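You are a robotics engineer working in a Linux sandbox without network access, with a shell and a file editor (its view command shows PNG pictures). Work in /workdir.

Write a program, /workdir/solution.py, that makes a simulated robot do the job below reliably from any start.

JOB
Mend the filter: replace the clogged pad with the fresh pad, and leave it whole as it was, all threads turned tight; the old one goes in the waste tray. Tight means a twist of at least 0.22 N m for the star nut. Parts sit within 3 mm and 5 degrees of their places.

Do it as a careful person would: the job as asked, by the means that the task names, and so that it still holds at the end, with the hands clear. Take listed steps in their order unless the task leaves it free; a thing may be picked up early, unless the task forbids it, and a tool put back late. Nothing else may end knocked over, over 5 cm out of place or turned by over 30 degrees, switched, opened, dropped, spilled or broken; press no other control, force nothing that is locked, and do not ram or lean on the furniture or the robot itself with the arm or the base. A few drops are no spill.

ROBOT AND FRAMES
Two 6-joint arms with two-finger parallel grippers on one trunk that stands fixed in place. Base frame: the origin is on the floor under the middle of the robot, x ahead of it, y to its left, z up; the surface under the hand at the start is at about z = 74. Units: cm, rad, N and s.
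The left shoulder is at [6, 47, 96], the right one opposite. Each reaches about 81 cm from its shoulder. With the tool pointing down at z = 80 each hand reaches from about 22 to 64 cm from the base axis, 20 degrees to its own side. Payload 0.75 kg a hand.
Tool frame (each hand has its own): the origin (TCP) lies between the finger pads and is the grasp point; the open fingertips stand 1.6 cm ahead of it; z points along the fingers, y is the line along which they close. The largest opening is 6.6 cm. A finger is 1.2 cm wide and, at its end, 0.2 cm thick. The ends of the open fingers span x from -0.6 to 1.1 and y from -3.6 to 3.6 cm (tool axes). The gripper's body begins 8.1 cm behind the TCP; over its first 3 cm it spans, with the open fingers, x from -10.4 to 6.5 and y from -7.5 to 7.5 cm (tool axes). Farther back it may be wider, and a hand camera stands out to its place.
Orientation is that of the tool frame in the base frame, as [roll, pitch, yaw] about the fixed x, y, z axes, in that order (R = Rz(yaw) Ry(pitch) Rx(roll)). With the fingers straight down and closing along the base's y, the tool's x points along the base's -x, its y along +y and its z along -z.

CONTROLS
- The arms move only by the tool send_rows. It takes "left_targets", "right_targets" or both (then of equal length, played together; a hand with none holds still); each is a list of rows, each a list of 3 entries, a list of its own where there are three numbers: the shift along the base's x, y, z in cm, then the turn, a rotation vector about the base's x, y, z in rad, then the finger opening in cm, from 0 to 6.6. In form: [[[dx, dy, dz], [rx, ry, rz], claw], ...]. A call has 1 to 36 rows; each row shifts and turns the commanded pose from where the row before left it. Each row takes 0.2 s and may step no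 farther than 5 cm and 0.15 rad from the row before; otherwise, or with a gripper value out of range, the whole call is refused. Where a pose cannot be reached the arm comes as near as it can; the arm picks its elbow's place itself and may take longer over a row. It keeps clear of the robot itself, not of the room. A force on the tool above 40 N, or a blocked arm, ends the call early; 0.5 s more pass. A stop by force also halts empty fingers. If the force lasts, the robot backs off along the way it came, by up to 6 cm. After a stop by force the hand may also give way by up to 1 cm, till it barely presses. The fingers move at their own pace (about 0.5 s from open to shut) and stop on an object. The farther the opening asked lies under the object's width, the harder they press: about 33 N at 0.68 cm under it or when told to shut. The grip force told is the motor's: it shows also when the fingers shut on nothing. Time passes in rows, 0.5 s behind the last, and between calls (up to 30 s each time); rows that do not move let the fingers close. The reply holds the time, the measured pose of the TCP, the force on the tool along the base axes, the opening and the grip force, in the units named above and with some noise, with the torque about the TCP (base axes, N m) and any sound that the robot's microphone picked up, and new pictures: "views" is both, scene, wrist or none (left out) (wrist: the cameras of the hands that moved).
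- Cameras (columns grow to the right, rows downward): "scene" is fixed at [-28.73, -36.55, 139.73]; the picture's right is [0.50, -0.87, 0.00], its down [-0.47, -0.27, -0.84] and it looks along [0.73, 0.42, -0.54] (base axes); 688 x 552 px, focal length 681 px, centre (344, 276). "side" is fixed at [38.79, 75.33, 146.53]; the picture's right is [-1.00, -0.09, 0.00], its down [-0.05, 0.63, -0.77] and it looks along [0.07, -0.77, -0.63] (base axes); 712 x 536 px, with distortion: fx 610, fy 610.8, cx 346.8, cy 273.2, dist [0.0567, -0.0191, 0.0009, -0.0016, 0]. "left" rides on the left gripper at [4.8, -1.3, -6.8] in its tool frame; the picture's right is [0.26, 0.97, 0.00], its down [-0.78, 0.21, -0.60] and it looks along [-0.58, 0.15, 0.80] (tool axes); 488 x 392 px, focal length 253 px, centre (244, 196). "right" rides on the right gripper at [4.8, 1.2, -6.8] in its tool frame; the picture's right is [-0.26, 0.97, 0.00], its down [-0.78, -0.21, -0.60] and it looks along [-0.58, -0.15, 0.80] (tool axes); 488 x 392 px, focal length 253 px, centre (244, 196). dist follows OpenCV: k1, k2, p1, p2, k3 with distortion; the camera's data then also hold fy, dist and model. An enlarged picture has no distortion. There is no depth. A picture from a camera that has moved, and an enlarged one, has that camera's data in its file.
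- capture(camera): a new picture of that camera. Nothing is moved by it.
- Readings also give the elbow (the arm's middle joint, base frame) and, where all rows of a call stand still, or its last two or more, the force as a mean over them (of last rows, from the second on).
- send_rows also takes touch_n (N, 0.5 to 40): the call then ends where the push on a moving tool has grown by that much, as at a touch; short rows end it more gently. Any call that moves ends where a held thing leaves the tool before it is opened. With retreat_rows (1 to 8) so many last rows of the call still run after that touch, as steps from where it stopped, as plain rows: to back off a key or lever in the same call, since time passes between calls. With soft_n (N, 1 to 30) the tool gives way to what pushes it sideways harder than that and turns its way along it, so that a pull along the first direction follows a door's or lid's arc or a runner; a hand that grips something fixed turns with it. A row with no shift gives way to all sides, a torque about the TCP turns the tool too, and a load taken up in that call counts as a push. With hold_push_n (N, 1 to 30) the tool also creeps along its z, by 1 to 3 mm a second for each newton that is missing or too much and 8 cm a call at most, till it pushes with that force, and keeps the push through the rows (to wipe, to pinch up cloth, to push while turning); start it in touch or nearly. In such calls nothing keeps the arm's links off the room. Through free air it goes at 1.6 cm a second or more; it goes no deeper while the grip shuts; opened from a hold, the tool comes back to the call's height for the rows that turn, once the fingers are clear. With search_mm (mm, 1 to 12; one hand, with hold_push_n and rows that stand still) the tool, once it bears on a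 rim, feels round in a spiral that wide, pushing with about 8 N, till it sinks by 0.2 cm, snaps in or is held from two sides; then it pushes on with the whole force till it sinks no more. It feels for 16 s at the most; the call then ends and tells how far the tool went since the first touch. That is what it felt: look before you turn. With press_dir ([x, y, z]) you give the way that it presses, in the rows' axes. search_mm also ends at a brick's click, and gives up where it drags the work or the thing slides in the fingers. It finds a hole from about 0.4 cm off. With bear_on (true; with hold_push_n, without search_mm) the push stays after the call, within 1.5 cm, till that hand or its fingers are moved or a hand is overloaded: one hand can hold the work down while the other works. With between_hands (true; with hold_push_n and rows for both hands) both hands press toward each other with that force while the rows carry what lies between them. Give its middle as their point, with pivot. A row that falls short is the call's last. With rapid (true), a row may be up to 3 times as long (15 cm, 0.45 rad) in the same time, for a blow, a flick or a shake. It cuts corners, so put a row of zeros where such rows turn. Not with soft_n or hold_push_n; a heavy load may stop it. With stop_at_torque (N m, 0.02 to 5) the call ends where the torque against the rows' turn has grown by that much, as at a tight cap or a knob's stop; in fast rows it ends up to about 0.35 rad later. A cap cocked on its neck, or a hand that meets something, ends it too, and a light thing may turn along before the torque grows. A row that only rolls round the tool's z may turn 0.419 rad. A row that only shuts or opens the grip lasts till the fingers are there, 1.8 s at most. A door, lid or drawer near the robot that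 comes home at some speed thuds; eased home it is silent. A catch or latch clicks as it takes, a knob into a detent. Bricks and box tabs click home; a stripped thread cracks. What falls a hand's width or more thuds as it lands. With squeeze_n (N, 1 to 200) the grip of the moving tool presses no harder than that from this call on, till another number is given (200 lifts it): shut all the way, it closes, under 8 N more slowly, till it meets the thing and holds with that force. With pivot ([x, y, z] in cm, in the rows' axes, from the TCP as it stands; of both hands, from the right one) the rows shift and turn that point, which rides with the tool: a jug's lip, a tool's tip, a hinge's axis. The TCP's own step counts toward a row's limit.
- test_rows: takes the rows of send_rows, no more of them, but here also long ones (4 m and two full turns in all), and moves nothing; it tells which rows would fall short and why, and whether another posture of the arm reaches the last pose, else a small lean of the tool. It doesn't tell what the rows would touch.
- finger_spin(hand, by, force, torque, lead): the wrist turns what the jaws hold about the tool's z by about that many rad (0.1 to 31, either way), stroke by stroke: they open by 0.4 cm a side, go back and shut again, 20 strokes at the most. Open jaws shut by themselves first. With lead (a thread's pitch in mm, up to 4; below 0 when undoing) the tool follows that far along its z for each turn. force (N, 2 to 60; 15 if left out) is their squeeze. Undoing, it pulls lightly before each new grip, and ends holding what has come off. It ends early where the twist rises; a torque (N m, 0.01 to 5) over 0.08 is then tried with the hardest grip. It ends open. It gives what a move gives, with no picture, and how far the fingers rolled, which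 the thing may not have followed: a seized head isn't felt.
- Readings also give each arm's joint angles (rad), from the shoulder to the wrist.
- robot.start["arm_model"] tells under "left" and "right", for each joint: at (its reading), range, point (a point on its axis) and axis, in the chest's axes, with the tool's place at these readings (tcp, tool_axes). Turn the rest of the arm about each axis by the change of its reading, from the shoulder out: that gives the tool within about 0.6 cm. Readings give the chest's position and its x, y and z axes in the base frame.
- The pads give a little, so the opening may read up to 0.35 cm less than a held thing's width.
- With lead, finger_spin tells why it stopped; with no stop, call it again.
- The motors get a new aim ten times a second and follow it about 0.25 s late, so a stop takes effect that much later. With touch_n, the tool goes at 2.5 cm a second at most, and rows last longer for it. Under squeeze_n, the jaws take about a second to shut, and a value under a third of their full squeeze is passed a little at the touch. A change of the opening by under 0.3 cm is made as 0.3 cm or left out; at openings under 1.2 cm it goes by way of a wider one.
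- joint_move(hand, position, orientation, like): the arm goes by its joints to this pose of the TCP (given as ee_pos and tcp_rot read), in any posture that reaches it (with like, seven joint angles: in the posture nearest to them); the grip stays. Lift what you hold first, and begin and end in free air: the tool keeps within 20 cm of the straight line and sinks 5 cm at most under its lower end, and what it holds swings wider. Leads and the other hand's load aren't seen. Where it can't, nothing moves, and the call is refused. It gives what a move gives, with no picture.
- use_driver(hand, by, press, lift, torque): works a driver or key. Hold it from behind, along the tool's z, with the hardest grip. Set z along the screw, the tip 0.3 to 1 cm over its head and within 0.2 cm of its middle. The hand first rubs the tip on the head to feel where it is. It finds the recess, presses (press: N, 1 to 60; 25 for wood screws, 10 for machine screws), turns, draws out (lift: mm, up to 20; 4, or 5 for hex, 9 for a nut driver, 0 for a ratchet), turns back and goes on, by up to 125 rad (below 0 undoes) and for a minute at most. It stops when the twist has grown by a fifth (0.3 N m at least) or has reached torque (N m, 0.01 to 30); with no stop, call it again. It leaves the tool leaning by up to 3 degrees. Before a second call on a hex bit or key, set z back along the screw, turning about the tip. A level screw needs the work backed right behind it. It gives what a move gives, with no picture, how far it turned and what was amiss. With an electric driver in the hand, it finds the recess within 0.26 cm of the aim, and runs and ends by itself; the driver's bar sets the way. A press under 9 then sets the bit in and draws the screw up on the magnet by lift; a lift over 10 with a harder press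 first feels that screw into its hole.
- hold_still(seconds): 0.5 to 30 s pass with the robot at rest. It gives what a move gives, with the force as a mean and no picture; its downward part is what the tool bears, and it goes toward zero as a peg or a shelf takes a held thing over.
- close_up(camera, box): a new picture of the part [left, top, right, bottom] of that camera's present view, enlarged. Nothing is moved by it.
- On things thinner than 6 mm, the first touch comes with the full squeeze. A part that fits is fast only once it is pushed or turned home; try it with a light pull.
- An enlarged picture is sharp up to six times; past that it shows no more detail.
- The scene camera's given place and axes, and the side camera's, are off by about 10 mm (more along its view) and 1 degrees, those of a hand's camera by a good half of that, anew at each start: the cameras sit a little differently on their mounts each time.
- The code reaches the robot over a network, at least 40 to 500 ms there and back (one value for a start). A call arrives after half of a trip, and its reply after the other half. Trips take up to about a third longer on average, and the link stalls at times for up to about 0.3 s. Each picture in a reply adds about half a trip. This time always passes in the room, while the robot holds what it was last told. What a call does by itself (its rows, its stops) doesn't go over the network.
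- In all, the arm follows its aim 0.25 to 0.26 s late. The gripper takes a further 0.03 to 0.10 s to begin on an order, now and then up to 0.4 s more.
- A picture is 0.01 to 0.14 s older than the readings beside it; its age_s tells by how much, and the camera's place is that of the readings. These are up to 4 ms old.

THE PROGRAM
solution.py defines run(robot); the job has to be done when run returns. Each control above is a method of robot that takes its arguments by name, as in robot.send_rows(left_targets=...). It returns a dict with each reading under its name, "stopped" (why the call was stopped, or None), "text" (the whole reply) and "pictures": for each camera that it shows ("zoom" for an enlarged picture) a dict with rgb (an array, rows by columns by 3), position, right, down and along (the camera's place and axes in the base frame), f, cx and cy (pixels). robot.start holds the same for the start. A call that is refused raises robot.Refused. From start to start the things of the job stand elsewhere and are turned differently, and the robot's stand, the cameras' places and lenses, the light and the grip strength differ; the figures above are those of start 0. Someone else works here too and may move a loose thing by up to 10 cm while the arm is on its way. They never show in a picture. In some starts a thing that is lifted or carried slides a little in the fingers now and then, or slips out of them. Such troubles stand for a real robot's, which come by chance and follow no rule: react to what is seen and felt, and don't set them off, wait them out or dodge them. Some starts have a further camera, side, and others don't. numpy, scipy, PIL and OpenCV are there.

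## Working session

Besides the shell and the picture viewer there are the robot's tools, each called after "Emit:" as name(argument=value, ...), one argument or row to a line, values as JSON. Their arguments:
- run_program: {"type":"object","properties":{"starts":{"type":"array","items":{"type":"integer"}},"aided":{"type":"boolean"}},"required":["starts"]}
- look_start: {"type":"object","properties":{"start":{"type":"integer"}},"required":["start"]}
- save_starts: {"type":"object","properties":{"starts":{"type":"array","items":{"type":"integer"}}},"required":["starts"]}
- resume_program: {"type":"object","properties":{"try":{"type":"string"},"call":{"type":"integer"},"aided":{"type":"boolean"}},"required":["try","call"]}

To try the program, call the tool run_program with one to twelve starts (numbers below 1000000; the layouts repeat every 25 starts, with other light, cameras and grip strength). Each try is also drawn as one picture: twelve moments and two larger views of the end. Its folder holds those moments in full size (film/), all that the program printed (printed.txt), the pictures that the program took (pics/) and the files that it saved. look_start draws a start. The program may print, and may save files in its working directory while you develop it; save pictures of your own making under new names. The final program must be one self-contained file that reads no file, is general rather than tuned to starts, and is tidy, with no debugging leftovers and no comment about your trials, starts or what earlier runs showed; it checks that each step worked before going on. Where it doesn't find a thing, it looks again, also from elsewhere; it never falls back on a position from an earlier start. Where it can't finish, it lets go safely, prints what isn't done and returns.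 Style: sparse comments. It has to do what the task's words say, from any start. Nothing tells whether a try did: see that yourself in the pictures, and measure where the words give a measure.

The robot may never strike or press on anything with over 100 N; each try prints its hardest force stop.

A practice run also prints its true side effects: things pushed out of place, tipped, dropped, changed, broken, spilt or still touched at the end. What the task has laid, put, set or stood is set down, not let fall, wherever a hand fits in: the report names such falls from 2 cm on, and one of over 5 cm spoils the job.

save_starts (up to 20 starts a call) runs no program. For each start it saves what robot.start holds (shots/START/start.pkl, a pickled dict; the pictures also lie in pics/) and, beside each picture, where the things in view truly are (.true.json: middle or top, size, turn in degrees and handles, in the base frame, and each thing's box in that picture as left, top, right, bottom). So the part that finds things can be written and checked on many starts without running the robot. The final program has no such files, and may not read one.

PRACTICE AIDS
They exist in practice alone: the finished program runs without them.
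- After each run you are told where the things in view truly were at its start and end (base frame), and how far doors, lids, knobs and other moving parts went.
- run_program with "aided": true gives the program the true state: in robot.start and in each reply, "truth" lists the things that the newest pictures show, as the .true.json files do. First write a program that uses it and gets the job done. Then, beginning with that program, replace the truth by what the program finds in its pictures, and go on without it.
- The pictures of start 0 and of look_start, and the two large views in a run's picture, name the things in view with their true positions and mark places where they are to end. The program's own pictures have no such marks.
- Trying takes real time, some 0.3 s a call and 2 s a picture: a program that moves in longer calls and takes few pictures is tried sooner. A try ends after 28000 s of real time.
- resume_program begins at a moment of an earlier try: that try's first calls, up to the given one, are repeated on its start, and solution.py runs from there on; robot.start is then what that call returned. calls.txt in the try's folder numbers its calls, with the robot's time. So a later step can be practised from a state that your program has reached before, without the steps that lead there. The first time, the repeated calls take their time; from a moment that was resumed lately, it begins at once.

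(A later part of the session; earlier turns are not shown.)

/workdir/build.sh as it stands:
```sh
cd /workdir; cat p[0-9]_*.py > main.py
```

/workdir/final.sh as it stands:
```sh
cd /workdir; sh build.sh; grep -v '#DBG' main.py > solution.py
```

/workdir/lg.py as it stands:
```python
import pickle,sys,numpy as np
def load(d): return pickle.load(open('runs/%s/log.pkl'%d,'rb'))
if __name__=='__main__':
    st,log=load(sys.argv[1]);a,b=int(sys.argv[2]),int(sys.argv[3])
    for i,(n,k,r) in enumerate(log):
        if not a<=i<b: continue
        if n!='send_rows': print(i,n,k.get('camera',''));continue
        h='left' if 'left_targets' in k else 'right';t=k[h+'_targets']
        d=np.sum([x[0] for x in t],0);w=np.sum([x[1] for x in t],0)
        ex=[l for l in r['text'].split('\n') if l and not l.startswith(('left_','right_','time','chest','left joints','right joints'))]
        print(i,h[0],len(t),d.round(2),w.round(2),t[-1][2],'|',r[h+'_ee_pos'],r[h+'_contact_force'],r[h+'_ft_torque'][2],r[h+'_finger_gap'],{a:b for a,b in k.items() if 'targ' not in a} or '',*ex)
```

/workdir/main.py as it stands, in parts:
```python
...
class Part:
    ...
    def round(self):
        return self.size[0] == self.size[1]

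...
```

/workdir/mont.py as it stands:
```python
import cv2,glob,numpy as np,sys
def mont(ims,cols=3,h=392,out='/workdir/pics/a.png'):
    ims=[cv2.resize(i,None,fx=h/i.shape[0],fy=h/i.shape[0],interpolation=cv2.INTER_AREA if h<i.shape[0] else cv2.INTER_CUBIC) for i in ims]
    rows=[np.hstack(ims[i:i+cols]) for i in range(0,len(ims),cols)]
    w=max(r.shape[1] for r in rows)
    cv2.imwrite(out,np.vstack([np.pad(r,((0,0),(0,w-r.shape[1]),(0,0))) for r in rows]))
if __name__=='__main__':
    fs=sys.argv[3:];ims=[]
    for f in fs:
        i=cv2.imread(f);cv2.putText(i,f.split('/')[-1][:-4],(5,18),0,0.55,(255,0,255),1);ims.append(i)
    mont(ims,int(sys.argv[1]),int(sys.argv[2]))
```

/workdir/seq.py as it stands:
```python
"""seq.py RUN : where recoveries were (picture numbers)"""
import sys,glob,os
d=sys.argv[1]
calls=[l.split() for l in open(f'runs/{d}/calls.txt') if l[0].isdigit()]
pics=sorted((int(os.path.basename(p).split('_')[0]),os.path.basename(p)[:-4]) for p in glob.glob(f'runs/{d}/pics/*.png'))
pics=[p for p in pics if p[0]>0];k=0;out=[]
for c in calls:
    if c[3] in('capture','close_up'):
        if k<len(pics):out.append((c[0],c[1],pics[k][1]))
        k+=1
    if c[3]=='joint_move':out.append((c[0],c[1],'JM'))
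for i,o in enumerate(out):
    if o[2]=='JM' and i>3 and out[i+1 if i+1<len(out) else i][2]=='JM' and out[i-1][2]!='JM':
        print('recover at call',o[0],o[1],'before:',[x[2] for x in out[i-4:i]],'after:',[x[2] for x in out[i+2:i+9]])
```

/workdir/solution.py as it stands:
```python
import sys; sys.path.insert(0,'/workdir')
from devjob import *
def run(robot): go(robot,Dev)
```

```bash
cd /workdir && python lg.py 035_start117 58 118 | cut -c1-150; python - <<'E'
import lg,numpy as np
from scipy.spatial.transform import Rotation as R
for d,a,b in(('035_start117',58,120),('035_start120',160,220),('035_start114',55,110)):
    st,log=lg.load(d);print(d)
    for i in range(a,b):
        n,k,r=log[i]
        if n=='send_rows' and len(k['left_targets'])==14 and k['left_targets'][0][2]==0:
            p=log[i-1][2]
            z=lambda r:(R.from_euler('xyz',r['left_tcp_rot']).as_matrix()[:2,2]*57.3).round(1)
            print(i,p['left_ee_pos'],r['left_ee_pos'],z(p),z(r),p['left_contact_force'],r['left_contact_force'],np.round(r['left_joint angles'],2)[[1,3,4,5]])
E
```

```text
58 l 27 [  4.32   2.07 -10.08] [ 0.03 -0.18 -2.61] 5.2 | [46.22, 11.43, 89.72] [-0.3, -1.6, 2.5] 0.07 5.21 
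59 capture left
60 l 3 [-0.2  -0.2   1.13] [-0.02 -0.01 -0.01] 5.2 | [46.01, 11.5, 89.58] [8.9, -8.0, 0.1] 0.04 5.21 
61 l 8 [-0.13 -0.04 -4.6 ] [0.02 0.02 0.01] 5.2 | [46.07, 11.44, 86.1] [2.4, -1.4, 2.5] -0.05 5.21 
62 l 1 [0. 0. 0.] [-0.  0.  0.] 5.2 | [46.05, 11.44, 86.08] [1.4, -0.7, 1.6] -0.03 5.21 
63 capture left
64 l 2 [0. 0. 0.] [0. 0. 0.] 0.0 | [46.0, 11.41, 86.01] [-5.6, 4.9, 0.3] -0.05 3.48 
65 l 1 [ 0.23 -0.2   0.73] [-0.01 -0.01 -0.  ] 0.0 | [46.0, 11.42, 86.02] [-4.1, 4.2, -2.6] -0.04 3.48 
66 l 14 [0.   0.   0.11] [-0.1   0.43  5.38] 0.0 | [46.19, 11.57, 86.17] [3.0, -1.4, 2.5] -0.1 3.48 
67 l 1 [0.19 0.17 0.05] [ 0.    0.01 -0.01] 0.0 | [46.16, 11.58, 86.17] [-5.2, 4.3, -4.1] -0.01 3.48 
68 l 2 [0. 0. 0.] [0. 0. 0.] 5.2 | [46.04, 11.58, 86.17] [-3.0, 4.5, -0.3] -0.02 5.19 
69 l 14 [0. 0. 0.] [ 0.06 -0.42 -5.38] 5.2 | [46.2, 11.51, 86.41] [-5.4, 5.2, 0.5] 0.03 5.19 
70 capture left
71 l 3 [-0.35 -0.14  0.61] [-0.   -0.02 -0.01] 5.2 | [46.04, 11.44, 86.2] [10.9, -8.2, -1.1] 0.09 5.19 
72 l 2 [0. 0. 0.] [0. 0. 0.] 0.0 | [46.01, 11.43, 86.2] [11.9, -9.3, -0.7] 0.09 3.44 
73 l 1 [ 0.17 -0.01 -0.58] [0. 0. 0.] 0.0 | [45.99, 11.44, 86.2] [-4.6, 3.9, 0.6] 0.0 3.44 
74 l 14 [0.   0.   0.11] [-0.14  0.42  5.38] 0.0 | [46.09, 11.58, 86.32] [-0.9, 1.0, 2.0] -0.1 3.4 
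75 l 1 [0.08 0.16 0.01] [ 0.01  0.01 -0.01] 0.0 | [46.06, 11.59, 86.33] [-8.1, 6.8, 0.4] 0.12 3.4 
76 l 2 [0. 0. 0.] [0. 0. 0.] 5.2 | [46.02, 11.57, 86.5] [-7.8, 6.6, -0.8] -0.02 5.21 
77 l 14 [0. 0. 0.] [ 0.08 -0.39 -5.38] 5.2 | [46.17, 11.51, 86.58] [-1.5, 0.8, -0.2] 0.04 5.21 
78 capture left
79 l 3 [-0.38 -0.16  0.64] [-0.01 -0.01 -0.  ] 5.2 | [45.94, 11.42, 86.47] [8.9, -7.2, -1.5] 0.01 5.21 
80 l 3 [ 0.32  0.44 -0.08] [ 0.   -0.01  0.02] 5.2 | [45.96, 11.54, 86.42] [10.0, -8.5, -0.6] -0.06 5.21 
81 l 2 [0. 0. 0.] [0. 0. 0.] 0.0 | [45.91, 11.49, 86.43] [7.3, -8.2, -0.4] -0.08 3.44 
82 l 1 [-0.11 -0.28 -0.4 ] [ 0.    0.01 -0.01] 0.0 | [45.9, 11.48, 86.41] [4.1, -2.8, -0.7] 0.06 3.44 
83 l 14 [0.   0.   0.11] [-0.14  0.44  5.38] 0.0 | [45.9, 11.81, 86.49] [2.5, -0.6, 2.2] -0.12 3.4 
84 l 1 [-0.01  0.32 -0.05] [ 0.01  0.01 -0.  ] 0.0 | [45.89, 11.81, 86.49] [4.2, -2.0, 0.4] 0.03 3.4 
85 l 2 [0. 0. 0.] [0. 0. 0.] 5.2 | [45.92, 11.86, 86.5] [2.9, -2.5, -1.1] 0.08 5.21 
86 l 14 [0. 0. 0.] [ 0.08 -0.38 -5.38] 5.2 | [45.89, 11.86, 86.59] [-0.9, 1.1, 0.3] 0.04 5.21 
87 capture left
88 l 3 [-0.39 -0.24  0.48] [-0.02 -0.01 -0.01] 5.2 | [45.69, 11.6, 86.51] [9.7, -7.7, -1.7] 0.03 5.21 
89 l 2 [0. 0. 0.] [0. 0. 0.] 0.0 | [45.68, 11.65, 86.51] [3.3, -2.5, -0.3] 0.06 3.48 
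90 l 1 [ 0.17  0.07 -0.46] [0.01 0.   0.01] 0.0 | [45.69, 11.65, 86.5] [4.7, -2.3, 0.0] 0.02 3.48 
91 l 14 [0.   0.   0.11] [-0.14  0.44  5.38] 0.0 | [45.63, 11.99, 86.57] [-4.4, 3.7, -0.4] -0.1 3.48 
92 l 1 [-0.05  0.34 -0.06] [ 0.01  0.01 -0.  ] 0.0 | [45.63, 11.99, 86.57] [3.8, -2.7, 0.3] -0.02 3.48 
93 l 2 [0. 0. 0.] [0. 0. 0.] 5.2 | [45.6, 12.05, 86.8] [-3.7, 3.4, -1.0] -0.06 5.17 
94 l 14 [0. 0. 0.] [ 0.09 -0.38 -5.38] 5.2 | [45.75, 11.95, 86.76] [3.6, -3.6, 0.3] 0.06 5.17 
95 capture left
96 l 3 [-0.34 -0.26  0.56] [-0.02 -0.01 -0.01] 5.2 | [45.5, 11.86, 86.71] [7.9, -6.1, -2.4] 0.07 5.17 
97 l 2 [0. 0. 0.] [0. 0. 0.] 0.0 | [45.47, 11.84, 86.73] [6.3, -4.6, -0.2] -0.05 3.48 
98 l 1 [ 0.18  0.11 -0.4 ] [0.   0.   0.01] 0.0 | [45.48, 11.83, 86.72] [4.6, -2.5, 0.8] -0.01 3.48 
99 l 14 [0.   0.   0.11] [-0.14  0.45  5.38] 0.0 | [45.53, 12.07, 86.85] [-2.0, 1.7, 0.0] -0.13 3.46 
100 l 1 [0.06 0.23 0.01] [ 0.01  0.   -0.01] 0.0 | [45.53, 12.07, 86.85] [3.9, -3.6, 0.5] 0.01 3.46 
101 l 2 [0. 0. 0.] [0. 0. 0.] 5.2 | [45.57, 12.11, 86.86] [2.8, -2.2, -0.6] 0.06 5.17 
102 l 14 [0. 0. 0.] [ 0.11 -0.41 -5.38] 5.2 | [45.59, 12.07, 87.02] [0.1, -0.4, -1.2] 0.06 5.17 
103 capture left
104 l 3 [-0.47 -0.23  0.43] [-0.01 -0.01 -0.01] 5.2 | [45.25, 11.92, 86.91] [9.2, -8.2, -1.4] 0.04 5.17 
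105 l 2 [0. 0. 0.] [0. 0. 0.] 0.0 | [45.24, 11.94, 86.92] [4.0, -2.7, 0.1] 0.13 3.38 
106 l 1 [ 0.18  0.09 -0.36] [0.01 0.   0.01] 0.0 | [45.25, 11.94, 86.91] [3.7, -3.3, -1.3] 0.05 3.38 
107 l 14 [0.   0.   0.11] [-0.13  0.44  5.38] 0.0 | [45.2, 12.37, 87.03] [-0.8, 2.5, 3.3] -0.1 3.38 
108 l 1 [-0.04  0.43 -0.01] [ 0.01  0.01 -0.  ] 0.0 | [45.19, 12.38, 87.03] [3.4, -0.3, -0.6] 0.0 3.38 
109 l 2 [0. 0. 0.] [0. 0. 0.] 5.2 | [45.22, 12.45, 87.06] [2.1, -0.2, -0.6] -0.06 5.19 
110 l 14 [0. 0. 0.] [ 0.06 -0.37 -5.38] 5.2 | [45.23, 12.4, 87.22] [-1.5, 1.5, -1.6] 0.05 5.19 
111 capture left
112 l 3 [-0.41 -0.27  0.15] [-0.02 -0.02 -0.01] 5.2 | [45.03, 12.16, 86.92] [9.3, -7.6, -1.4] -0.03 5.19 
113 l 2 [0. 0. 0.] [0. 0. 0.] 0.0 | [44.99, 12.16, 86.92] [5.7, -4.2, 0.4] -0.05 3.48 
114 l 1 [ 0.2   0.05 -0.26] [0.   0.   0.01] 0.0 | [45.0, 12.16, 86.92] [3.1, -3.1, 0.4] 0.01 3.48 
115 l 14 [0.   0.   0.11] [-0.14  0.43  5.38] 0.0 | [44.93, 12.5, 87.02] [1.8, -0.7, 2.2] -0.1 3.46 
116 l 1 [-0.06  0.34 -0.02] [ 0.01  0.01 -0.01] 0.0 | [44.91, 12.51, 87.02] [1.4, -1.1, 0.6] -0.05 3.46 
117 l 2 [0. 0. 0.] [0. 0. 0.] 5.2 | [44.92, 12.52, 87.03] [2.2, -1.6, -1.8] -0.06 5.17 
035_start117
66 [46.0, 11.42, 86.02] [46.19, 11.57, 86.17] [-0.1 -3.6] [-0.5 -3.4] [-4.1, 4.2, -2.6] [3.0, -1.4, 2.5] [0.72 1.15 0.05 1.25]
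74 [45.99, 11.44, 86.2] [46.09, 11.58, 86.32] [ 0.3 -3.4] [-0.3 -3.1] [-4.6, 3.9, 0.6] [-0.9, 1.0, 2.0] [0.71 1.15 0.05 1.25]
83 [45.9, 11.48, 86.41] [45.9, 11.81, 86.49] [ 0.1 -3.6] [-0.5 -3. ] [4.1, -2.8, -0.7] [2.5, -0.6, 2.2] [0.7  1.16 0.05 1.25]
91 [45.69, 11.65, 86.5] [45.63, 11.99, 86.57] [ 0.1 -3.6] [-0.5 -3. ] [4.7, -2.3, 0.0] [-4.4, 3.7, -0.4] [0.69 1.18 0.05 1.24]
99 [45.48, 11.83, 86.72] [45.53, 12.07, 86.85] [ 0.1 -3.7] [-0.2 -3.3] [4.6, -2.5, 0.8] [-2.0, 1.7, 0.0] [0.68 1.2  0.05 1.24]
107 [45.25, 11.94, 86.91] [45.2, 12.37, 87.03] [ 0.  -3.6] [-0.8 -2.9] [3.7, -3.3, -1.3] [-0.8, 2.5, 3.3] [0.66 1.21 0.05 1.25]
115 [45.0, 12.16, 86.92] [44.93, 12.5, 87.02] [ 0.1 -3.6] [-0.6 -2.9] [3.1, -3.1, 0.4] [1.8, -0.7, 2.2] [0.65 1.23 0.05 1.23]
035_start120
168 [45.28, 8.82, 85.53] [45.74, 9.92, 85.65] [-1.2 -0.2] [-2.1  0.8] [-0.2, 0.5, -0.3] [-0.8, 5.0, 4.6] [0.81 0.99 0.02 1.38]
176 [45.61, 9.54, 85.62] [45.81, 9.83, 85.76] [-1.  -0.3] [-1.5 -0.1] [-7.8, 6.6, -0.7] [1.5, -0.7, 0.2] [0.8  1.01 0.02 1.35]
184 [45.66, 9.64, 85.82] [45.85, 9.76, 85.94] [-0.9 -0.2] [-1.3 -0.2] [-0.7, 1.7, 0.6] [2.5, -2.0, 0.5] [0.8  1.   0.02 1.35]
192 [45.66, 9.66, 86.25] [45.83, 9.81, 86.36] [-1.  -0.4] [-1.3 -0.3] [-1.1, 1.7, 1.1] [1.5, -0.8, -0.2] [0.79 1.   0.02 1.36]
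200 [45.75, 9.67, 86.43] [45.85, 9.74, 86.57] [-1.  -0.3] [-1.3 -0.3] [-1.0, 1.2, 0.6] [1.0, 0.3, 0.3] [0.79 1.   0.02 1.37]
208 [45.63, 9.71, 86.47] [45.84, 10.08, 86.58] [-1.2 -0.3] [-1.7  0.1] [-3.0, 2.7, -0.5] [-3.7, 4.3, -0.1] [0.79 1.   0.02 1.38]
216 [45.68, 9.88, 86.54] [45.84, 10.09, 86.68] [-1.  -0.2] [-1.4 -0. ] [-7.8, 6.1, -1.0] [0.3, 0.9, -1.2] [0.78 1.01 0.02 1.37]
035_start114
64 [36.05, 6.44, 85.88] [36.02, 6.42, 85.99] [1.1 0.5] [1.  0.5] [-4.6, 6.5, -0.2] [0.4, 0.0, 0.1] [ 0.63  1.31 -0.02  1.2 ]
72 [35.92, 6.48, 86.07] [35.96, 6.51, 86.17] [1.2 0.1] [1.3 0.2] [-1.3, -0.1, -1.2] [-3.1, 3.0, -1.5] [ 0.62  1.32 -0.02  1.19]
80 [36.02, 6.43, 86.25] [36.0, 6.45, 86.36] [1.3 0. ] [1.4 0.2] [0.6, -0.1, -0.2] [0.5, -0.6, -0.4] [ 0.61  1.32 -0.02  1.19]
89 [35.93, 6.49, 86.43] [35.98, 6.53, 86.52] [1.3 0.2] [1.2 0.3] [0.8, -0.7, -1.0] [0.3, -1.0, -3.7] [ 0.61  1.32 -0.02  1.2 ]
97 [36.02, 6.45, 86.5] [36.01, 6.43, 86.61] [ 1.3 -0.1] [ 1.2 -0. ] [0.9, -2.9, -2.1] [0.6, -0.1, -4.2] [ 0.61  1.32 -0.02  1.2 ]
104 [36.03, 6.46, 86.73] [36.01, 6.42, 86.82] [ 1.1 -0.1] [ 1.  -0.1] [-0.6, 1.1, 0.6] [-2.1, 3.2, -0.8] [ 0.61  1.31 -0.02  1.2 ]
```

```bash
cd /workdir && sh final.sh && cmp solution.py /tmp/sol_v3.py && echo same
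```

```text
same
```

Emit:
run_program(
  starts=[126,127,129,131,132,134,135,138,139,141,142,149],
)

```text
start 126: the program ran to its end; ended at 1202 s after 737 calls; force stops 0; side effects: none; picture: runs/036_start126/film.png
truly, at the start (base frame, cm): filter foot middle [47.8, 15.2, 79.7], turned -138.0 degrees; fresh pad middle [47.3, -3.9, 74.4], turned -5.0 degrees; collector plate middle [47.8, 15.2, 79.1], turned -138.0 degrees; feed plate middle [47.8, 15.2, 80.5], turned -138.0 degrees; coarse pad middle [47.8, 15.2, 81.6], turned -138.0 degrees; head plate middle [47.8, 15.2, 83.9], turned -138.0 degrees; star nut middle [51.4, 18.4, 84.6], turned -138.0 degrees; star nut middle [44.2, 12.0, 84.6], turned -138.0 degrees; clogged pad middle [47.8, 15.2, 77.9], turned -138.0 degrees; scrap top [36.4, -15.8, 74.4], turned -1.0 degrees; waste tray middle [36.4, -15.8, 75.4], turned -1.0 degrees
truly, at the end (base frame, cm): filter foot middle [47.6, 15.9, 79.7], turned -134.0 degrees; fresh pad middle [47.5, 15.8, 77.9], turned 46.0 degrees; collector plate middle [47.6, 15.8, 79.1], turned -134.0 degrees; feed plate middle [47.5, 15.8, 80.5], turned -134.0 degrees; coarse pad middle [47.7, 15.8, 81.6], turned -134.0 degrees; head plate middle [47.5, 15.9, 83.9], turned -134.0 degrees; star nut middle [50.9, 19.3, 84.6], turned 62.0 degrees; star nut middle [44.3, 12.4, 84.6], turned 121.0 degrees; clogged pad middle [36.5, -16.1, 74.8], turned -1.0 degrees; scrap top [36.4, -16.2, 74.4], turned -1.0 degrees; waste tray middle [36.4, -16.2, 75.4], turned -1.0 degrees
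Trying again: the collector plate is not where it should be.
The filter has the fresh pad and tight nuts; the clogged pad lies in the waste tray.

start 127: the program ran to its end; ended at 1529 s after 990 calls; force stops 0; side effects: none; picture: runs/036_start127/film.png
truly, at the start (base frame, cm): filter foot middle [46.4, 10.3, 79.7], turned -78.0 degrees; fresh pad middle [21.8, -4.8, 74.4], turned 153.0 degrees; collector plate middle [46.4, 10.3, 79.1], turned -78.0 degrees; feed plate middle [46.4, 10.3, 80.5], turned -78.0 degrees; coarse pad middle [46.4, 10.3, 81.6], turned -78.0 degrees; head plate middle [46.4, 10.3, 83.9], turned -78.0 degrees; star nut middle [45.4, 15.0, 84.6], turned -78.0 degrees; star nut middle [47.5, 5.7, 84.6], turned -78.0 degrees; clogged pad middle [46.4, 10.3, 77.9], turned -78.0 degrees; scrap top [47.1, -17.2, 74.4], turned 93.0 degrees; waste tray middle [47.1, -17.2, 75.4], turned 93.0 degrees
truly, at the end (base frame, cm): filter foot middle [45.5, 11.1, 79.7], turned -78.0 degrees; fresh pad middle [45.5, 11.0, 77.9], turned 103.0 degrees; collector plate middle [45.4, 11.2, 79.1], turned -77.0 degrees; feed plate middle [45.5, 11.0, 80.5], turned -78.0 degrees; coarse pad middle [45.4, 11.0, 81.6], turned -77.0 degrees; head plate middle [45.4, 11.1, 83.9], turned -77.0 degrees; star nut middle [44.4, 15.8, 84.6], turned 103.0 degrees; star nut middle [46.5, 6.5, 84.6], turned 62.0 degrees; clogged pad middle [47.4, -17.1, 74.8], turned -88.0 degrees; scrap top [47.1, -17.2, 74.4], turned 93.0 degrees; waste tray middle [47.1, -17.2, 75.4], turned 93.0 degrees
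Trying again: the left arm was stopped.
The filter has the fresh pad and tight nuts; the clogged pad lies in the waste tray.

start 129: the program ran to its end; ended at 1257 s after 905 calls; force stops 0; side effects: none; picture: runs/036_start129/film.png
truly, at the start (base frame, cm): filter foot middle [38.3, 6.8, 79.7], turned -97.0 degrees; fresh pad middle [30.0, -21.7, 74.4], turned -72.0 degrees; collector plate middle [38.3, 6.8, 79.1], turned -97.0 degrees; feed plate middle [38.3, 6.8, 80.5], turned -97.0 degrees; coarse pad middle [38.3, 6.8, 81.6], turned -97.0 degrees; head plate middle [38.3, 6.8, 83.9], turned -97.0 degrees; star nut middle [38.9, 11.6, 84.6], turned -97.0 degrees; star nut middle [37.7, 2.1, 84.6], turned -97.0 degrees; clogged pad middle [38.3, 6.8, 77.9], turned -97.0 degrees; scrap top [52.0, -20.0, 74.4], turned -90.0 degrees; waste tray middle [52.0, -20.0, 75.4], turned -90.0 degrees
truly, at the end (base frame, cm): filter foot middle [37.2, 6.9, 79.7], turned -102.0 degrees; fresh pad middle [37.1, 7.0, 77.9], turned -102.0 degrees; collector plate middle [37.1, 6.8, 79.1], turned -101.0 degrees; feed plate middle [37.1, 6.9, 80.5], turned -101.0 degrees; coarse pad middle [37.1, 6.8, 81.6], turned -102.0 degrees; head plate middle [37.0, 6.9, 83.9], turned -102.0 degrees; star nut middle [38.1, 11.6, 84.6], turned 58.0 degrees; star nut middle [36.2, 2.2, 84.6], turned 10.0 degrees; clogged pad middle [51.9, -20.2, 74.8], turned 90.0 degrees; scrap top [52.0, -20.0, 74.4], turned -90.0 degrees; waste tray middle [52.0, -20.0, 75.4], turned -90.0 degrees
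Trying again: the fresh pad is not where it should be.
The filter has the fresh pad and tight nuts; the clogged pad lies in the waste tray.

start 131: the program ran to its end; ended at 1487 s after 864 calls; force stops 0; side effects: none; picture: runs/036_start131/film.png
truly, at the start (base frame, cm): filter foot middle [49.6, 16.3, 79.7], turned -110.0 degrees; fresh pad middle [33.2, -18.0, 74.4], turned 10.0 degrees; collector plate middle [49.6, 16.3, 79.1], turned -110.0 degrees; feed plate middle [49.6, 16.3, 80.5], turned -110.0 degrees; coarse pad middle [49.6, 16.3, 81.6], turned -110.0 degrees; head plate middle [49.6, 16.3, 83.9], turned -110.0 degrees; star nut middle [51.2, 20.9, 84.6], turned -110.0 degrees; star nut middle [48.0, 11.8, 84.6], turned -110.0 degrees; clogged pad middle [49.6, 16.3, 77.9], turned -110.0 degrees; scrap top [57.0, -20.0, 74.4], turned -90.0 degrees; waste tray middle [57.0, -20.0, 75.4], turned -90.0 degrees
truly, at the end (base frame, cm): filter foot middle [48.6, 16.6, 79.7], turned -112.0 degrees; fresh pad middle [48.7, 16.5, 77.9], turned 68.0 degrees; collector plate middle [48.6, 16.7, 79.1], turned -112.0 degrees; feed plate middle [48.6, 16.6, 80.5], turned -112.0 degrees; coarse pad middle [48.6, 16.7, 81.6], turned -112.0 degrees; head plate middle [48.6, 16.7, 83.9], turned -112.0 degrees; star nut middle [50.4, 21.0, 84.6], turned -176.0 degrees; star nut middle [46.8, 12.1, 84.6], turned -34.0 degrees; clogged pad middle [56.9, -20.0, 74.8], turned -90.0 degrees; scrap top [57.0, -20.0, 74.4], turned -90.0 degrees; waste tray middle [57.0, -20.0, 75.4], turned -90.0 degrees
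The filter has the fresh pad and tight nuts; the clogged pad lies in the waste tray.

start 132: the program ran to its end; ended at 1432 s after 882 calls; force stops 0; side effects: none; picture: runs/036_start132/film.png
truly, at the start (base frame, cm): filter foot middle [39.4, 13.2, 79.7], turned -111.0 degrees; fresh pad middle [26.7, -8.1, 74.4], turned 156.0 degrees; collector plate middle [39.4, 13.2, 79.1], turned -111.0 degrees; feed plate middle [39.4, 13.2, 80.5], turned -111.0 degrees; coarse pad middle [39.4, 13.2, 81.6], turned -111.0 degrees; head plate middle [39.4, 13.2, 83.9], turned -111.0 degrees; star nut middle [41.1, 17.7, 84.6], turned -111.0 degrees; star nut middle [37.6, 8.7, 84.6], turned -111.0 degrees; clogged pad middle [39.4, 13.2, 77.9], turned -111.0 degrees; scrap top [52.0, -20.0, 74.4], turned -90.0 degrees; waste tray middle [52.0, -20.0, 75.4], turned -90.0 degrees; filter leaflet middle [70.7, 20.1, 87.3], turned -100.0 degrees
truly, at the end (base frame, cm): filter foot middle [38.9, 13.3, 79.7], turned -112.0 degrees; fresh pad middle [38.9, 13.3, 77.9], turned 68.0 degrees; collector plate middle [39.0, 13.1, 79.1], turned -112.0 degrees; feed plate middle [38.9, 13.1, 80.5], turned -112.0 degrees; coarse pad middle [38.9, 13.1, 81.6], turned -112.0 degrees; head plate middle [38.9, 13.2, 83.9], turned -112.0 degrees; star nut middle [40.7, 17.7, 84.6], turned -3.0 degrees; star nut middle [37.1, 8.8, 84.6], turned -3.0 degrees; clogged pad middle [51.6, -20.2, 74.8], turned 90.0 degrees; scrap top [51.6, -20.0, 74.4], turned -90.0 degrees; waste tray middle [51.6, -20.0, 75.4], turned -90.0 degrees
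Trying again: the collector plate is not where it should be.
The filter has the fresh pad and tight nuts; the clogged pad lies in the waste tray.

start 134: the program ran to its end; ended at 594 s after 291 calls; force stops 0; side effects: none; picture: runs/036_start134/film.png
truly, at the start (base frame, cm): filter foot middle [36.6, 5.8, 79.7], turned -148.0 degrees; fresh pad middle [23.3, -21.5, 74.4], turned -113.0 degrees; collector plate middle [36.6, 5.8, 79.1], turned -148.0 degrees; feed plate middle [36.6, 5.8, 80.5], turned -148.0 degrees; coarse pad middle [36.6, 5.8, 81.6], turned -148.0 degrees; head plate middle [36.6, 5.8, 83.9], turned -148.0 degrees; star nut middle [40.6, 8.3, 84.6], turned -148.0 degrees; star nut middle [32.5, 3.3, 84.6], turned -148.0 degrees; clogged pad middle [36.6, 5.8, 77.9], turned -148.0 degrees; scrap top [52.0, -20.0, 74.4], turned -90.0 degrees; waste tray middle [52.0, -20.0, 75.4], turned -90.0 degrees
truly, at the end (base frame, cm): filter foot middle [36.6, 5.8, 79.7], turned -148.0 degrees; fresh pad middle [23.3, -21.5, 74.4], turned -113.0 degrees; collector plate middle [36.6, 5.8, 79.1], turned -148.0 degrees; feed plate middle [36.6, 5.8, 80.5], turned -148.0 degrees; coarse pad middle [36.6, 5.8, 81.6], turned -148.0 degrees; head plate middle [36.6, 5.8, 83.9], turned -148.0 degrees; star nut middle [33.5, 22.0, 75.1], turned -6.0 degrees; star nut middle [32.5, 3.3, 84.6], turned -148.0 degrees; clogged pad middle [36.6, 5.8, 77.9], turned -148.0 degrees; scrap top [52.0, -20.0, 74.4], turned -90.0 degrees
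Trying again: the star nut is not where it should be.
Trying again: the star nut is not where it should be.
Trying again: the star nut is not where it should be.
Trying again: the star nut is not where it should be.
Trying again: the star nut is not where it should be.
Trying again: the star nut is not where it should be.
Trying again: the star nut is not where it should be.
Trying again: the star nut is not where it should be.
Giving up: the star nut is not where it should be.
Not done: the clogged pad is not in the waste tray; the fresh pad is not on the filter; the star nut is not on the filter; the star nuts are not both made tight.

start 135: the program ran to its end; ended at 1313 s after 843 calls; force stops 0; side effects: none; picture: runs/036_start135/film.png
truly, at the start (base frame, cm): filter foot middle [45.2, 2.1, 79.7], turned -107.0 degrees; fresh pad middle [39.1, -22.6, 74.4], turned 155.0 degrees; collector plate middle [45.2, 2.1, 79.1], turned -107.0 degrees; feed plate middle [45.2, 2.1, 80.5], turned -107.0 degrees; coarse pad middle [45.2, 2.1, 81.6], turned -107.0 degrees; head plate middle [45.2, 2.1, 83.9], turned -107.0 degrees; star nut middle [46.6, 6.7, 84.6], turned -107.0 degrees; star nut middle [43.8, -2.5, 84.6], turned -107.0 degrees; clogged pad middle [45.2, 2.1, 77.9], turned -107.0 degrees; scrap top [57.0, -25.0, 74.4], turned -90.0 degrees; waste tray middle [57.0, -25.0, 75.4], turned -90.0 degrees
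truly, at the end (base frame, cm): filter foot middle [41.7, 5.2, 79.7], turned -107.0 degrees; fresh pad middle [41.7, 5.3, 77.9], turned -107.0 degrees; collector plate middle [41.7, 5.3, 79.1], turned -107.0 degrees; feed plate middle [41.7, 5.2, 80.5], turned -107.0 degrees; coarse pad middle [41.7, 5.3, 81.6], turned -107.0 degrees; head plate middle [41.6, 5.2, 83.9], turned -107.0 degrees; star nut middle [43.1, 9.8, 84.6], turned 153.0 degrees; star nut middle [40.3, 0.6, 84.6], turned -147.0 degrees; clogged pad middle [56.8, -25.1, 74.8], turned -90.0 degrees; scrap top [56.9, -24.9, 74.4], turned -90.0 degrees; waste tray middle [56.9, -24.9, 75.4], turned -90.0 degrees
Trying again: the feed plate is not where it should be.
The filter has the fresh pad and tight nuts; the clogged pad lies in the waste tray.

start 138: the program ran to its end; ended at 1326 s after 854 calls; force stops 0; side effects: none; picture: runs/036_start138/film.png
truly, at the start (base frame, cm): filter foot middle [46.3, 3.4, 79.7], turned -111.0 degrees; fresh pad middle [28.4, -8.5, 74.4], turned 124.0 degrees; collector plate middle [46.3, 3.4, 79.1], turned -111.0 degrees; feed plate middle [46.3, 3.4, 80.5], turned -111.0 degrees; coarse pad middle [46.3, 3.4, 81.6], turned -111.0 degrees; head plate middle [46.3, 3.4, 83.9], turned -111.0 degrees; star nut middle [48.0, 7.8, 84.6], turned -111.0 degrees; star nut middle [44.6, -1.1, 84.6], turned -111.0 degrees; clogged pad middle [46.3, 3.4, 77.9], turned -111.0 degrees; scrap top [54.8, -17.2, 74.4], turned 10.0 degrees; waste tray middle [54.8, -17.2, 75.4], turned 10.0 degrees
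truly, at the end (base frame, cm): filter foot middle [44.0, 5.9, 79.7], turned -110.0 degrees; fresh pad middle [44.1, 6.0, 77.9], turned 70.0 degrees; collector plate middle [44.1, 6.0, 79.1], turned -109.0 degrees; feed plate middle [44.1, 6.0, 80.5], turned -109.0 degrees; coarse pad middle [44.1, 6.0, 81.6], turned -110.0 degrees; head plate middle [44.1, 6.0, 83.9], turned -110.0 degrees; star nut middle [45.6, 10.5, 84.6], turned 1.0 degrees; star nut middle [42.4, 1.4, 84.6], turned 115.0 degrees; clogged pad middle [55.1, -16.9, 74.8], turned -170.0 degrees; scrap top [55.4, -17.0, 74.4], turned 10.0 degrees; waste tray middle [55.4, -17.0, 75.4], turned 10.0 degrees
The filter has the fresh pad and tight nuts; the clogged pad lies in the waste tray.

start 139: the program ran to its end; ended at 1186 s after 719 calls; force stops 0; side effects: none; picture: runs/036_start139/film.png
truly, at the start (base frame, cm): filter foot middle [37.6, -0.7, 79.7], turned -97.0 degrees; fresh pad middle [54.5, -9.3, 74.4], turned -101.0 degrees; collector plate middle [37.6, -0.7, 79.1], turned -97.0 degrees; feed plate middle [37.6, -0.7, 80.5], turned -97.0 degrees; coarse pad middle [37.6, -0.7, 81.6], turned -97.0 degrees; head plate middle [37.6, -0.7, 83.9], turned -97.0 degrees; star nut middle [38.1, 4.0, 84.6], turned -97.0 degrees; star nut middle [37.0, -5.5, 84.6], turned -97.0 degrees; clogged pad middle [37.6, -0.7, 77.9], turned -97.0 degrees; scrap top [52.0, -30.0, 74.4], turned -90.0 degrees; waste tray middle [52.0, -30.0, 75.4], turned -90.0 degrees
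truly, at the end (base frame, cm): filter foot middle [35.6, -3.4, 79.7], turned -97.0 degrees; fresh pad middle [35.7, -3.5, 77.9], turned -97.0 degrees; collector plate middle [35.6, -3.4, 79.1], turned -97.0 degrees; feed plate middle [35.7, -3.3, 80.5], turned -97.0 degrees; coarse pad middle [35.7, -3.4, 81.6], turned -97.0 degrees; head plate middle [35.6, -3.4, 83.9], turned -97.0 degrees; star nut middle [36.2, 1.4, 84.6], turned 43.0 degrees; star nut middle [35.0, -8.2, 84.6], turned 69.0 degrees; clogged pad middle [52.1, -29.6, 74.8], turned -90.0 degrees; scrap top [52.0, -30.0, 74.4], turned -90.0 degrees; waste tray middle [52.0, -30.0, 75.4], turned -90.0 degrees
Trying again: the feed plate is not where it should be.
The filter has the fresh pad and tight nuts; the clogged pad lies in the waste tray.

start 141: the program ran to its end; ended at 1161 s after 765 calls; force stops 0; side effects: none; picture: runs/036_start141/film.png
truly, at the start (base frame, cm): filter foot middle [54.9, 25.9, 79.7], turned -56.0 degrees; fresh pad middle [36.4, -2.5, 74.4], turned -56.0 degrees; collector plate middle [54.9, 25.9, 79.1], turned -56.0 degrees; feed plate middle [54.9, 25.9, 80.5], turned -56.0 degrees; coarse pad middle [54.9, 25.9, 81.6], turned -56.0 degrees; head plate middle [54.9, 25.9, 83.9], turned -56.0 degrees; star nut middle [52.2, 29.8, 84.6], turned -56.0 degrees; star nut middle [57.6, 21.9, 84.6], turned -56.0 degrees; clogged pad middle [54.9, 25.9, 77.9], turned -56.0 degrees; scrap top [52.0, -2.8, 74.4], turned -98.0 degrees; waste tray middle [52.0, -2.8, 75.4], turned -98.0 degrees
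truly, at the end (base frame, cm): filter foot middle [54.7, 25.8, 79.7], turned -56.0 degrees; fresh pad middle [54.6, 25.9, 77.9], turned -56.0 degrees; collector plate middle [54.5, 25.9, 79.1], turned -56.0 degrees; feed plate middle [54.5, 25.8, 80.5], turned -56.0 degrees; coarse pad middle [54.5, 25.8, 81.6], turned -56.0 degrees; head plate middle [54.5, 25.8, 83.9], turned -56.0 degrees; star nut middle [52.0, 29.8, 84.6], turned 57.0 degrees; star nut middle [57.4, 21.9, 84.6], turned 64.0 degrees; clogged pad middle [52.0, -2.7, 74.8], turned 82.0 degrees; scrap top [52.0, -2.6, 74.4], turned -98.0 degrees
The filter has the fresh pad and tight nuts; the clogged pad lies in the waste tray.

start 142: the program ran to its end; ended at 1373 s after 826 calls; force stops 0; side effects: none; picture: runs/036_start142/film.png
truly, at the start (base frame, cm): filter foot middle [46.4, 5.7, 79.7], turned -107.0 degrees; fresh pad middle [27.1, -20.1, 74.4], turned 137.0 degrees; collector plate middle [46.4, 5.7, 79.1], turned -107.0 degrees; feed plate middle [46.4, 5.7, 80.5], turned -107.0 degrees; coarse pad middle [46.4, 5.7, 81.6], turned -107.0 degrees; head plate middle [46.4, 5.7, 83.9], turned -107.0 degrees; star nut middle [47.8, 10.3, 84.6], turned -107.0 degrees; star nut middle [45.0, 1.1, 84.6], turned -107.0 degrees; clogged pad middle [46.4, 5.7, 77.9], turned -107.0 degrees; scrap top [52.0, -30.0, 74.4], turned -90.0 degrees
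truly, at the end (base frame, cm): filter foot middle [44.6, 7.4, 79.7], turned -106.0 degrees; fresh pad middle [44.5, 7.4, 77.9], turned 74.0 degrees; collector plate middle [44.6, 7.3, 79.1], turned -106.0 degrees; feed plate middle [44.7, 7.3, 80.5], turned -106.0 degrees; coarse pad middle [44.6, 7.3, 81.6], turned -106.0 degrees; head plate middle [44.5, 7.3, 83.9], turned -106.0 degrees; star nut middle [45.9, 12.0, 84.6], turned -147.0 degrees; star nut middle [43.3, 2.8, 84.6], turned -103.0 degrees; clogged pad middle [51.8, -30.0, 74.8], turned -90.0 degrees; scrap top [52.0, -30.0, 74.4], turned -90.0 degrees; waste tray middle [52.0, -30.0, 75.4], turned -90.0 degrees
Trying again: the feed plate is not where it should be.
The filter has the fresh pad and tight nuts; the clogged pad lies in the waste tray.

start 149: the program ran to its end; ended at 1248 s after 991 calls; force stops 0; side effects: none; picture: runs/036_start149/film.png
truly, at the start (base frame, cm): filter foot middle [37.2, 6.5, 79.7], turned -96.0 degrees; fresh pad middle [25.0, -16.5, 74.4], turned -79.0 degrees; collector plate middle [37.2, 6.5, 79.1], turned -96.0 degrees; feed plate middle [37.2, 6.5, 80.5], turned -96.0 degrees; coarse pad middle [37.2, 6.5, 81.6], turned -96.0 degrees; head plate middle [37.2, 6.5, 83.9], turned -96.0 degrees; star nut middle [37.6, 11.3, 84.6], turned -96.0 degrees; star nut middle [36.7, 1.7, 84.6], turned -96.0 degrees; clogged pad middle [37.2, 6.5, 77.9], turned -96.0 degrees; scrap top [52.0, -20.0, 74.4], turned -90.0 degrees; waste tray middle [52.0, -20.0, 75.4], turned -90.0 degrees
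truly, at the end (base frame, cm): filter foot middle [37.1, 6.6, 79.7], turned -96.0 degrees; fresh pad middle [37.1, 6.6, 77.9], turned -95.0 degrees; collector plate middle [37.2, 6.6, 79.1], turned -96.0 degrees; feed plate middle [37.1, 6.6, 80.5], turned -96.0 degrees; coarse pad middle [37.1, 6.6, 81.6], turned -95.0 degrees; head plate middle [37.2, 6.5, 83.9], turned -95.0 degrees; star nut middle [37.6, 11.3, 84.6], turned 13.0 degrees; star nut middle [36.7, 1.8, 84.6], turned -39.0 degrees; clogged pad middle [52.1, -20.1, 74.8], turned -91.0 degrees; scrap top [52.0, -20.0, 74.4], turned -90.0 degrees; waste tray middle [52.0, -20.0, 75.4], turned -90.0 degrees
Trying again: the right arm was stopped.
Trying again: the left arm was stopped.
The filter has the fresh pad and tight nuts; the clogged pad lies in the waste tray.
```

```bash
cd /workdir; python seq.py 036_start134 | head -4; cat mock.py | head -60; cat off.py | head -40
```

```text
recover at call 130 244.3 before: ['142_left', '150_left', '153_left', '156_left'] after: ['163_left', '165_left', '167_left', '169_left', '172_left', '174_left', '178_left']
recover at call 150 286.6 before: ['169_left', '172_left', '174_left', '178_left'] after: ['185_left', '187_left', '189_left', '192_left', '194_left', '196_left', '200_left']
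recover at call 169 328.4 before: ['192_left', '194_left', '196_left', '200_left'] after: ['206_left', '208_left', '211_left', '213_left', '215_left', '218_left', '222_left']
recover at call 189 371.5 before: ['213_left', '215_left', '218_left', '222_left'] after: ['228_left', '230_left', '233_left', '235_left', '237_left', '240_left', '245_left']
import sys,pickle,io,contextlib,traceback,time
import main
from main import *
from truth import truth
from multiprocessing import Pool
np.set_printoptions(precision=1,suppress=True,linewidth=200)
LIM=np.array([[-3.05,3.05],[-1.81,1.22],[.03,3.1],[-3.05,3.05],[-1.83,2.2],[-3.05,3.05]])
class Mock:
    Refused=OSError
    def __init__(s,k):
        s.start=pickle.load(open(f'shots/{k}/start.pkl','rb'));s.rep=dict(s.start,stopped=None,text='');s.C={};s.width=5.8;s.t=0;s.calls=0;s.n=0;s.pics=0;s.warn=[]
    def joint_move(s,hand,position,orientation,like):
        s.C[hand]=pose(Rotation.from_euler('xyz',orientation).as_matrix(),position);return s.rep
    def send_rows(s,**k):
        h='left' if 'left_targets' in k else 'right';a=s.job.arms[h=='right'];q=a.q;s.calls+=1
        assert 1<=len(k[h+'_targets'])<=36
        for dp,dr,c in k[h+'_targets']:
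            roll=norm(np.cross(dr,s.C[h][:3,2]))<1e-3
            assert norm(dp)<=5 and norm(dr)<=(.419 if roll else .15),(dp,dr)
            C=s.C[h];s.C[h]=pose(turn(dr)@C[:3,:3],C[:3,3]+dp);q=a.inverse(s.C[h],q);s.t+=.2
            if (q<LIM[:,0]).any() or (q>LIM[:,1]).any():s.warn.append('limit %s %s'%(h,q))
            if a.stretch(s.C[h])>60.6:s.warn.append('stretch %.1f'%a.stretch(s.C[h]))
        s.t+=.7;q=q-a.bias-FRICTION*a.slack;T=a.forward(q);j=np.zeros(7);j[JOINTS]=q
        s.rep=dict(s.rep,**{h+'_ee_pos':T[:3,3],h+'_tcp_rot':Rotation.from_matrix(T[:3,:3]).as_euler('xyz'),h+'_joint angles':j,h+'_finger_gap':c or s.width-.1,'stopped':None})
        if 'stop_at_torque' in k:
            s.n+=1
            if s.n%3==0:s.rep['stopped']='torque';s.C[h]=T
        s.rep[h+'_ft_torque']=[0,0,.5]
        return s.rep
    def capture(s,camera):
        s.pics+=1;p=dict(s.start['pictures'][camera])
        if camera!='scene':
            a=s.job.arms[camera=='right'];T=a.read@a.mount;p.update(position=T[:3,3],right=T[:3,0],down=T[:3,1],along=T[:3,2])
        return {'pictures':{camera:p}}
    def test_rows(s,**k):s.tests=getattr(s,'tests',0)+1;return {'text':''}
    def off(s,n):return ''
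    def truth(s,*n):return []
Part.matches=Tray.matches=lambda *a:True
main.fit=lambda view,shape,guess,*a:Fit(guess,1,.7,50,np.eye(6)*1e4)
Arm.mark_fingers=lambda s,v:None
class MJ(Job):
    def guesses(s,view,part,c,span):
        if part.pose is not None:return []
        t=s.t[{'filter':'filter foot'}.get(part.name,part.name)];return [upright(*t['centre'][:2],t['yaw']*DEG)]
    def grasp(s,arm,part):s.robot.width=part.size[1];Job.grasp(s,arm,part)
    def bring_near(s):s.robot.width=5.8;Job.bring_near(s);s.out.append('slide%.1f'%apart(s.origin,s.foot.pose))
    def regrip(s,nut,tw):Job.regrip(s,nut,tw);return 0
    def best_grip(s,arm,part,*a):r=Job.best_grip(s,arm,part,*a);s.last=r[0];return r
    def pick(s,arm,part,places,into=None):
        r=Job.pick(s,arm,part,places,into);s.out.append('%s:%s%s%s'%(arm.hand[0],part.name[:3],'>%d,%d'%tuple(r[:2,3]) if into is None else '>'+into.name[0],'!%.0f'%s.last if s.last>3 else ''));return r
    def put_aside(s,arm):p=arm.load;Job.put_aside(s,arm);s.out.append('n%s'%p.pose[:3,3].round())
    def recover(s):raise KeyError('mishap')
    def step(s):
        assert len(s.out)<24
        return Job.step(s)
def one(k):
    cv2.setNumThreads(1);r=Mock(k);t0=time.time()
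    with contextlib.redirect_stdout(io.StringIO()):
        j=MJ(r);r.job=j;j.t=truth(k);j.out=[]
        if 'waste tray' not in j.t:j.t['waste tray']=dict(centre=[55,-28],yaw=-90)
"""offline helper: calibrated views from a run's saved pictures"""
import main,json,pickle,glob
from main import *
from dev import draw
from mont import mont
def pic(path):
    j=json.load(open(path+'.json'));j['rgb']=cv2.imread(path+'.png')[...,::-1].copy();return j
class Fake:
    class Refused(Exception):pass
    def __init__(s,start):s.start=start;s.next=None
    def joint_move(s,**k):raise s.Refused()
    def capture(s,camera):return {'pictures':{camera:s.next}}
    def close_up(s,camera,box):return {'pictures':{'zoom':s.next}}
def view(job,run,name):
    arm=job.arms[name.endswith('right')];job.robot.next=pic(f'runs/{run}/pics/{name}');arm.gap=6.59
    v=arm.look();return v
def calibrated(job,run,hand,part,T):
    arm=job.arms[hand=='right'];names=sorted(p.split('/')[-1][:-4] for p in glob.glob(f'runs/{run}/pics/*.png'))
    z=[i for i,n in enumerate(names) if n.endswith('zoom') and names[i-1].endswith(hand)][0];part.pose=T
    arm.gap=6.59;vs=[]
    for n in [names[z-1]]+names[z+1:z+6]:
        v=view(job,run,n);f=part.fit([v],part.pose,(2,2,3,1,1,.8),600);vs.append(v)
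        if f.quality>.45:arm.note(v,f);part.pose,m=arm.calibrate(part.pose)
    arm.mark_fingers(vs);part.pose,m=arm.calibrate(part.pose)
    arm.calibrated=True;return m
```

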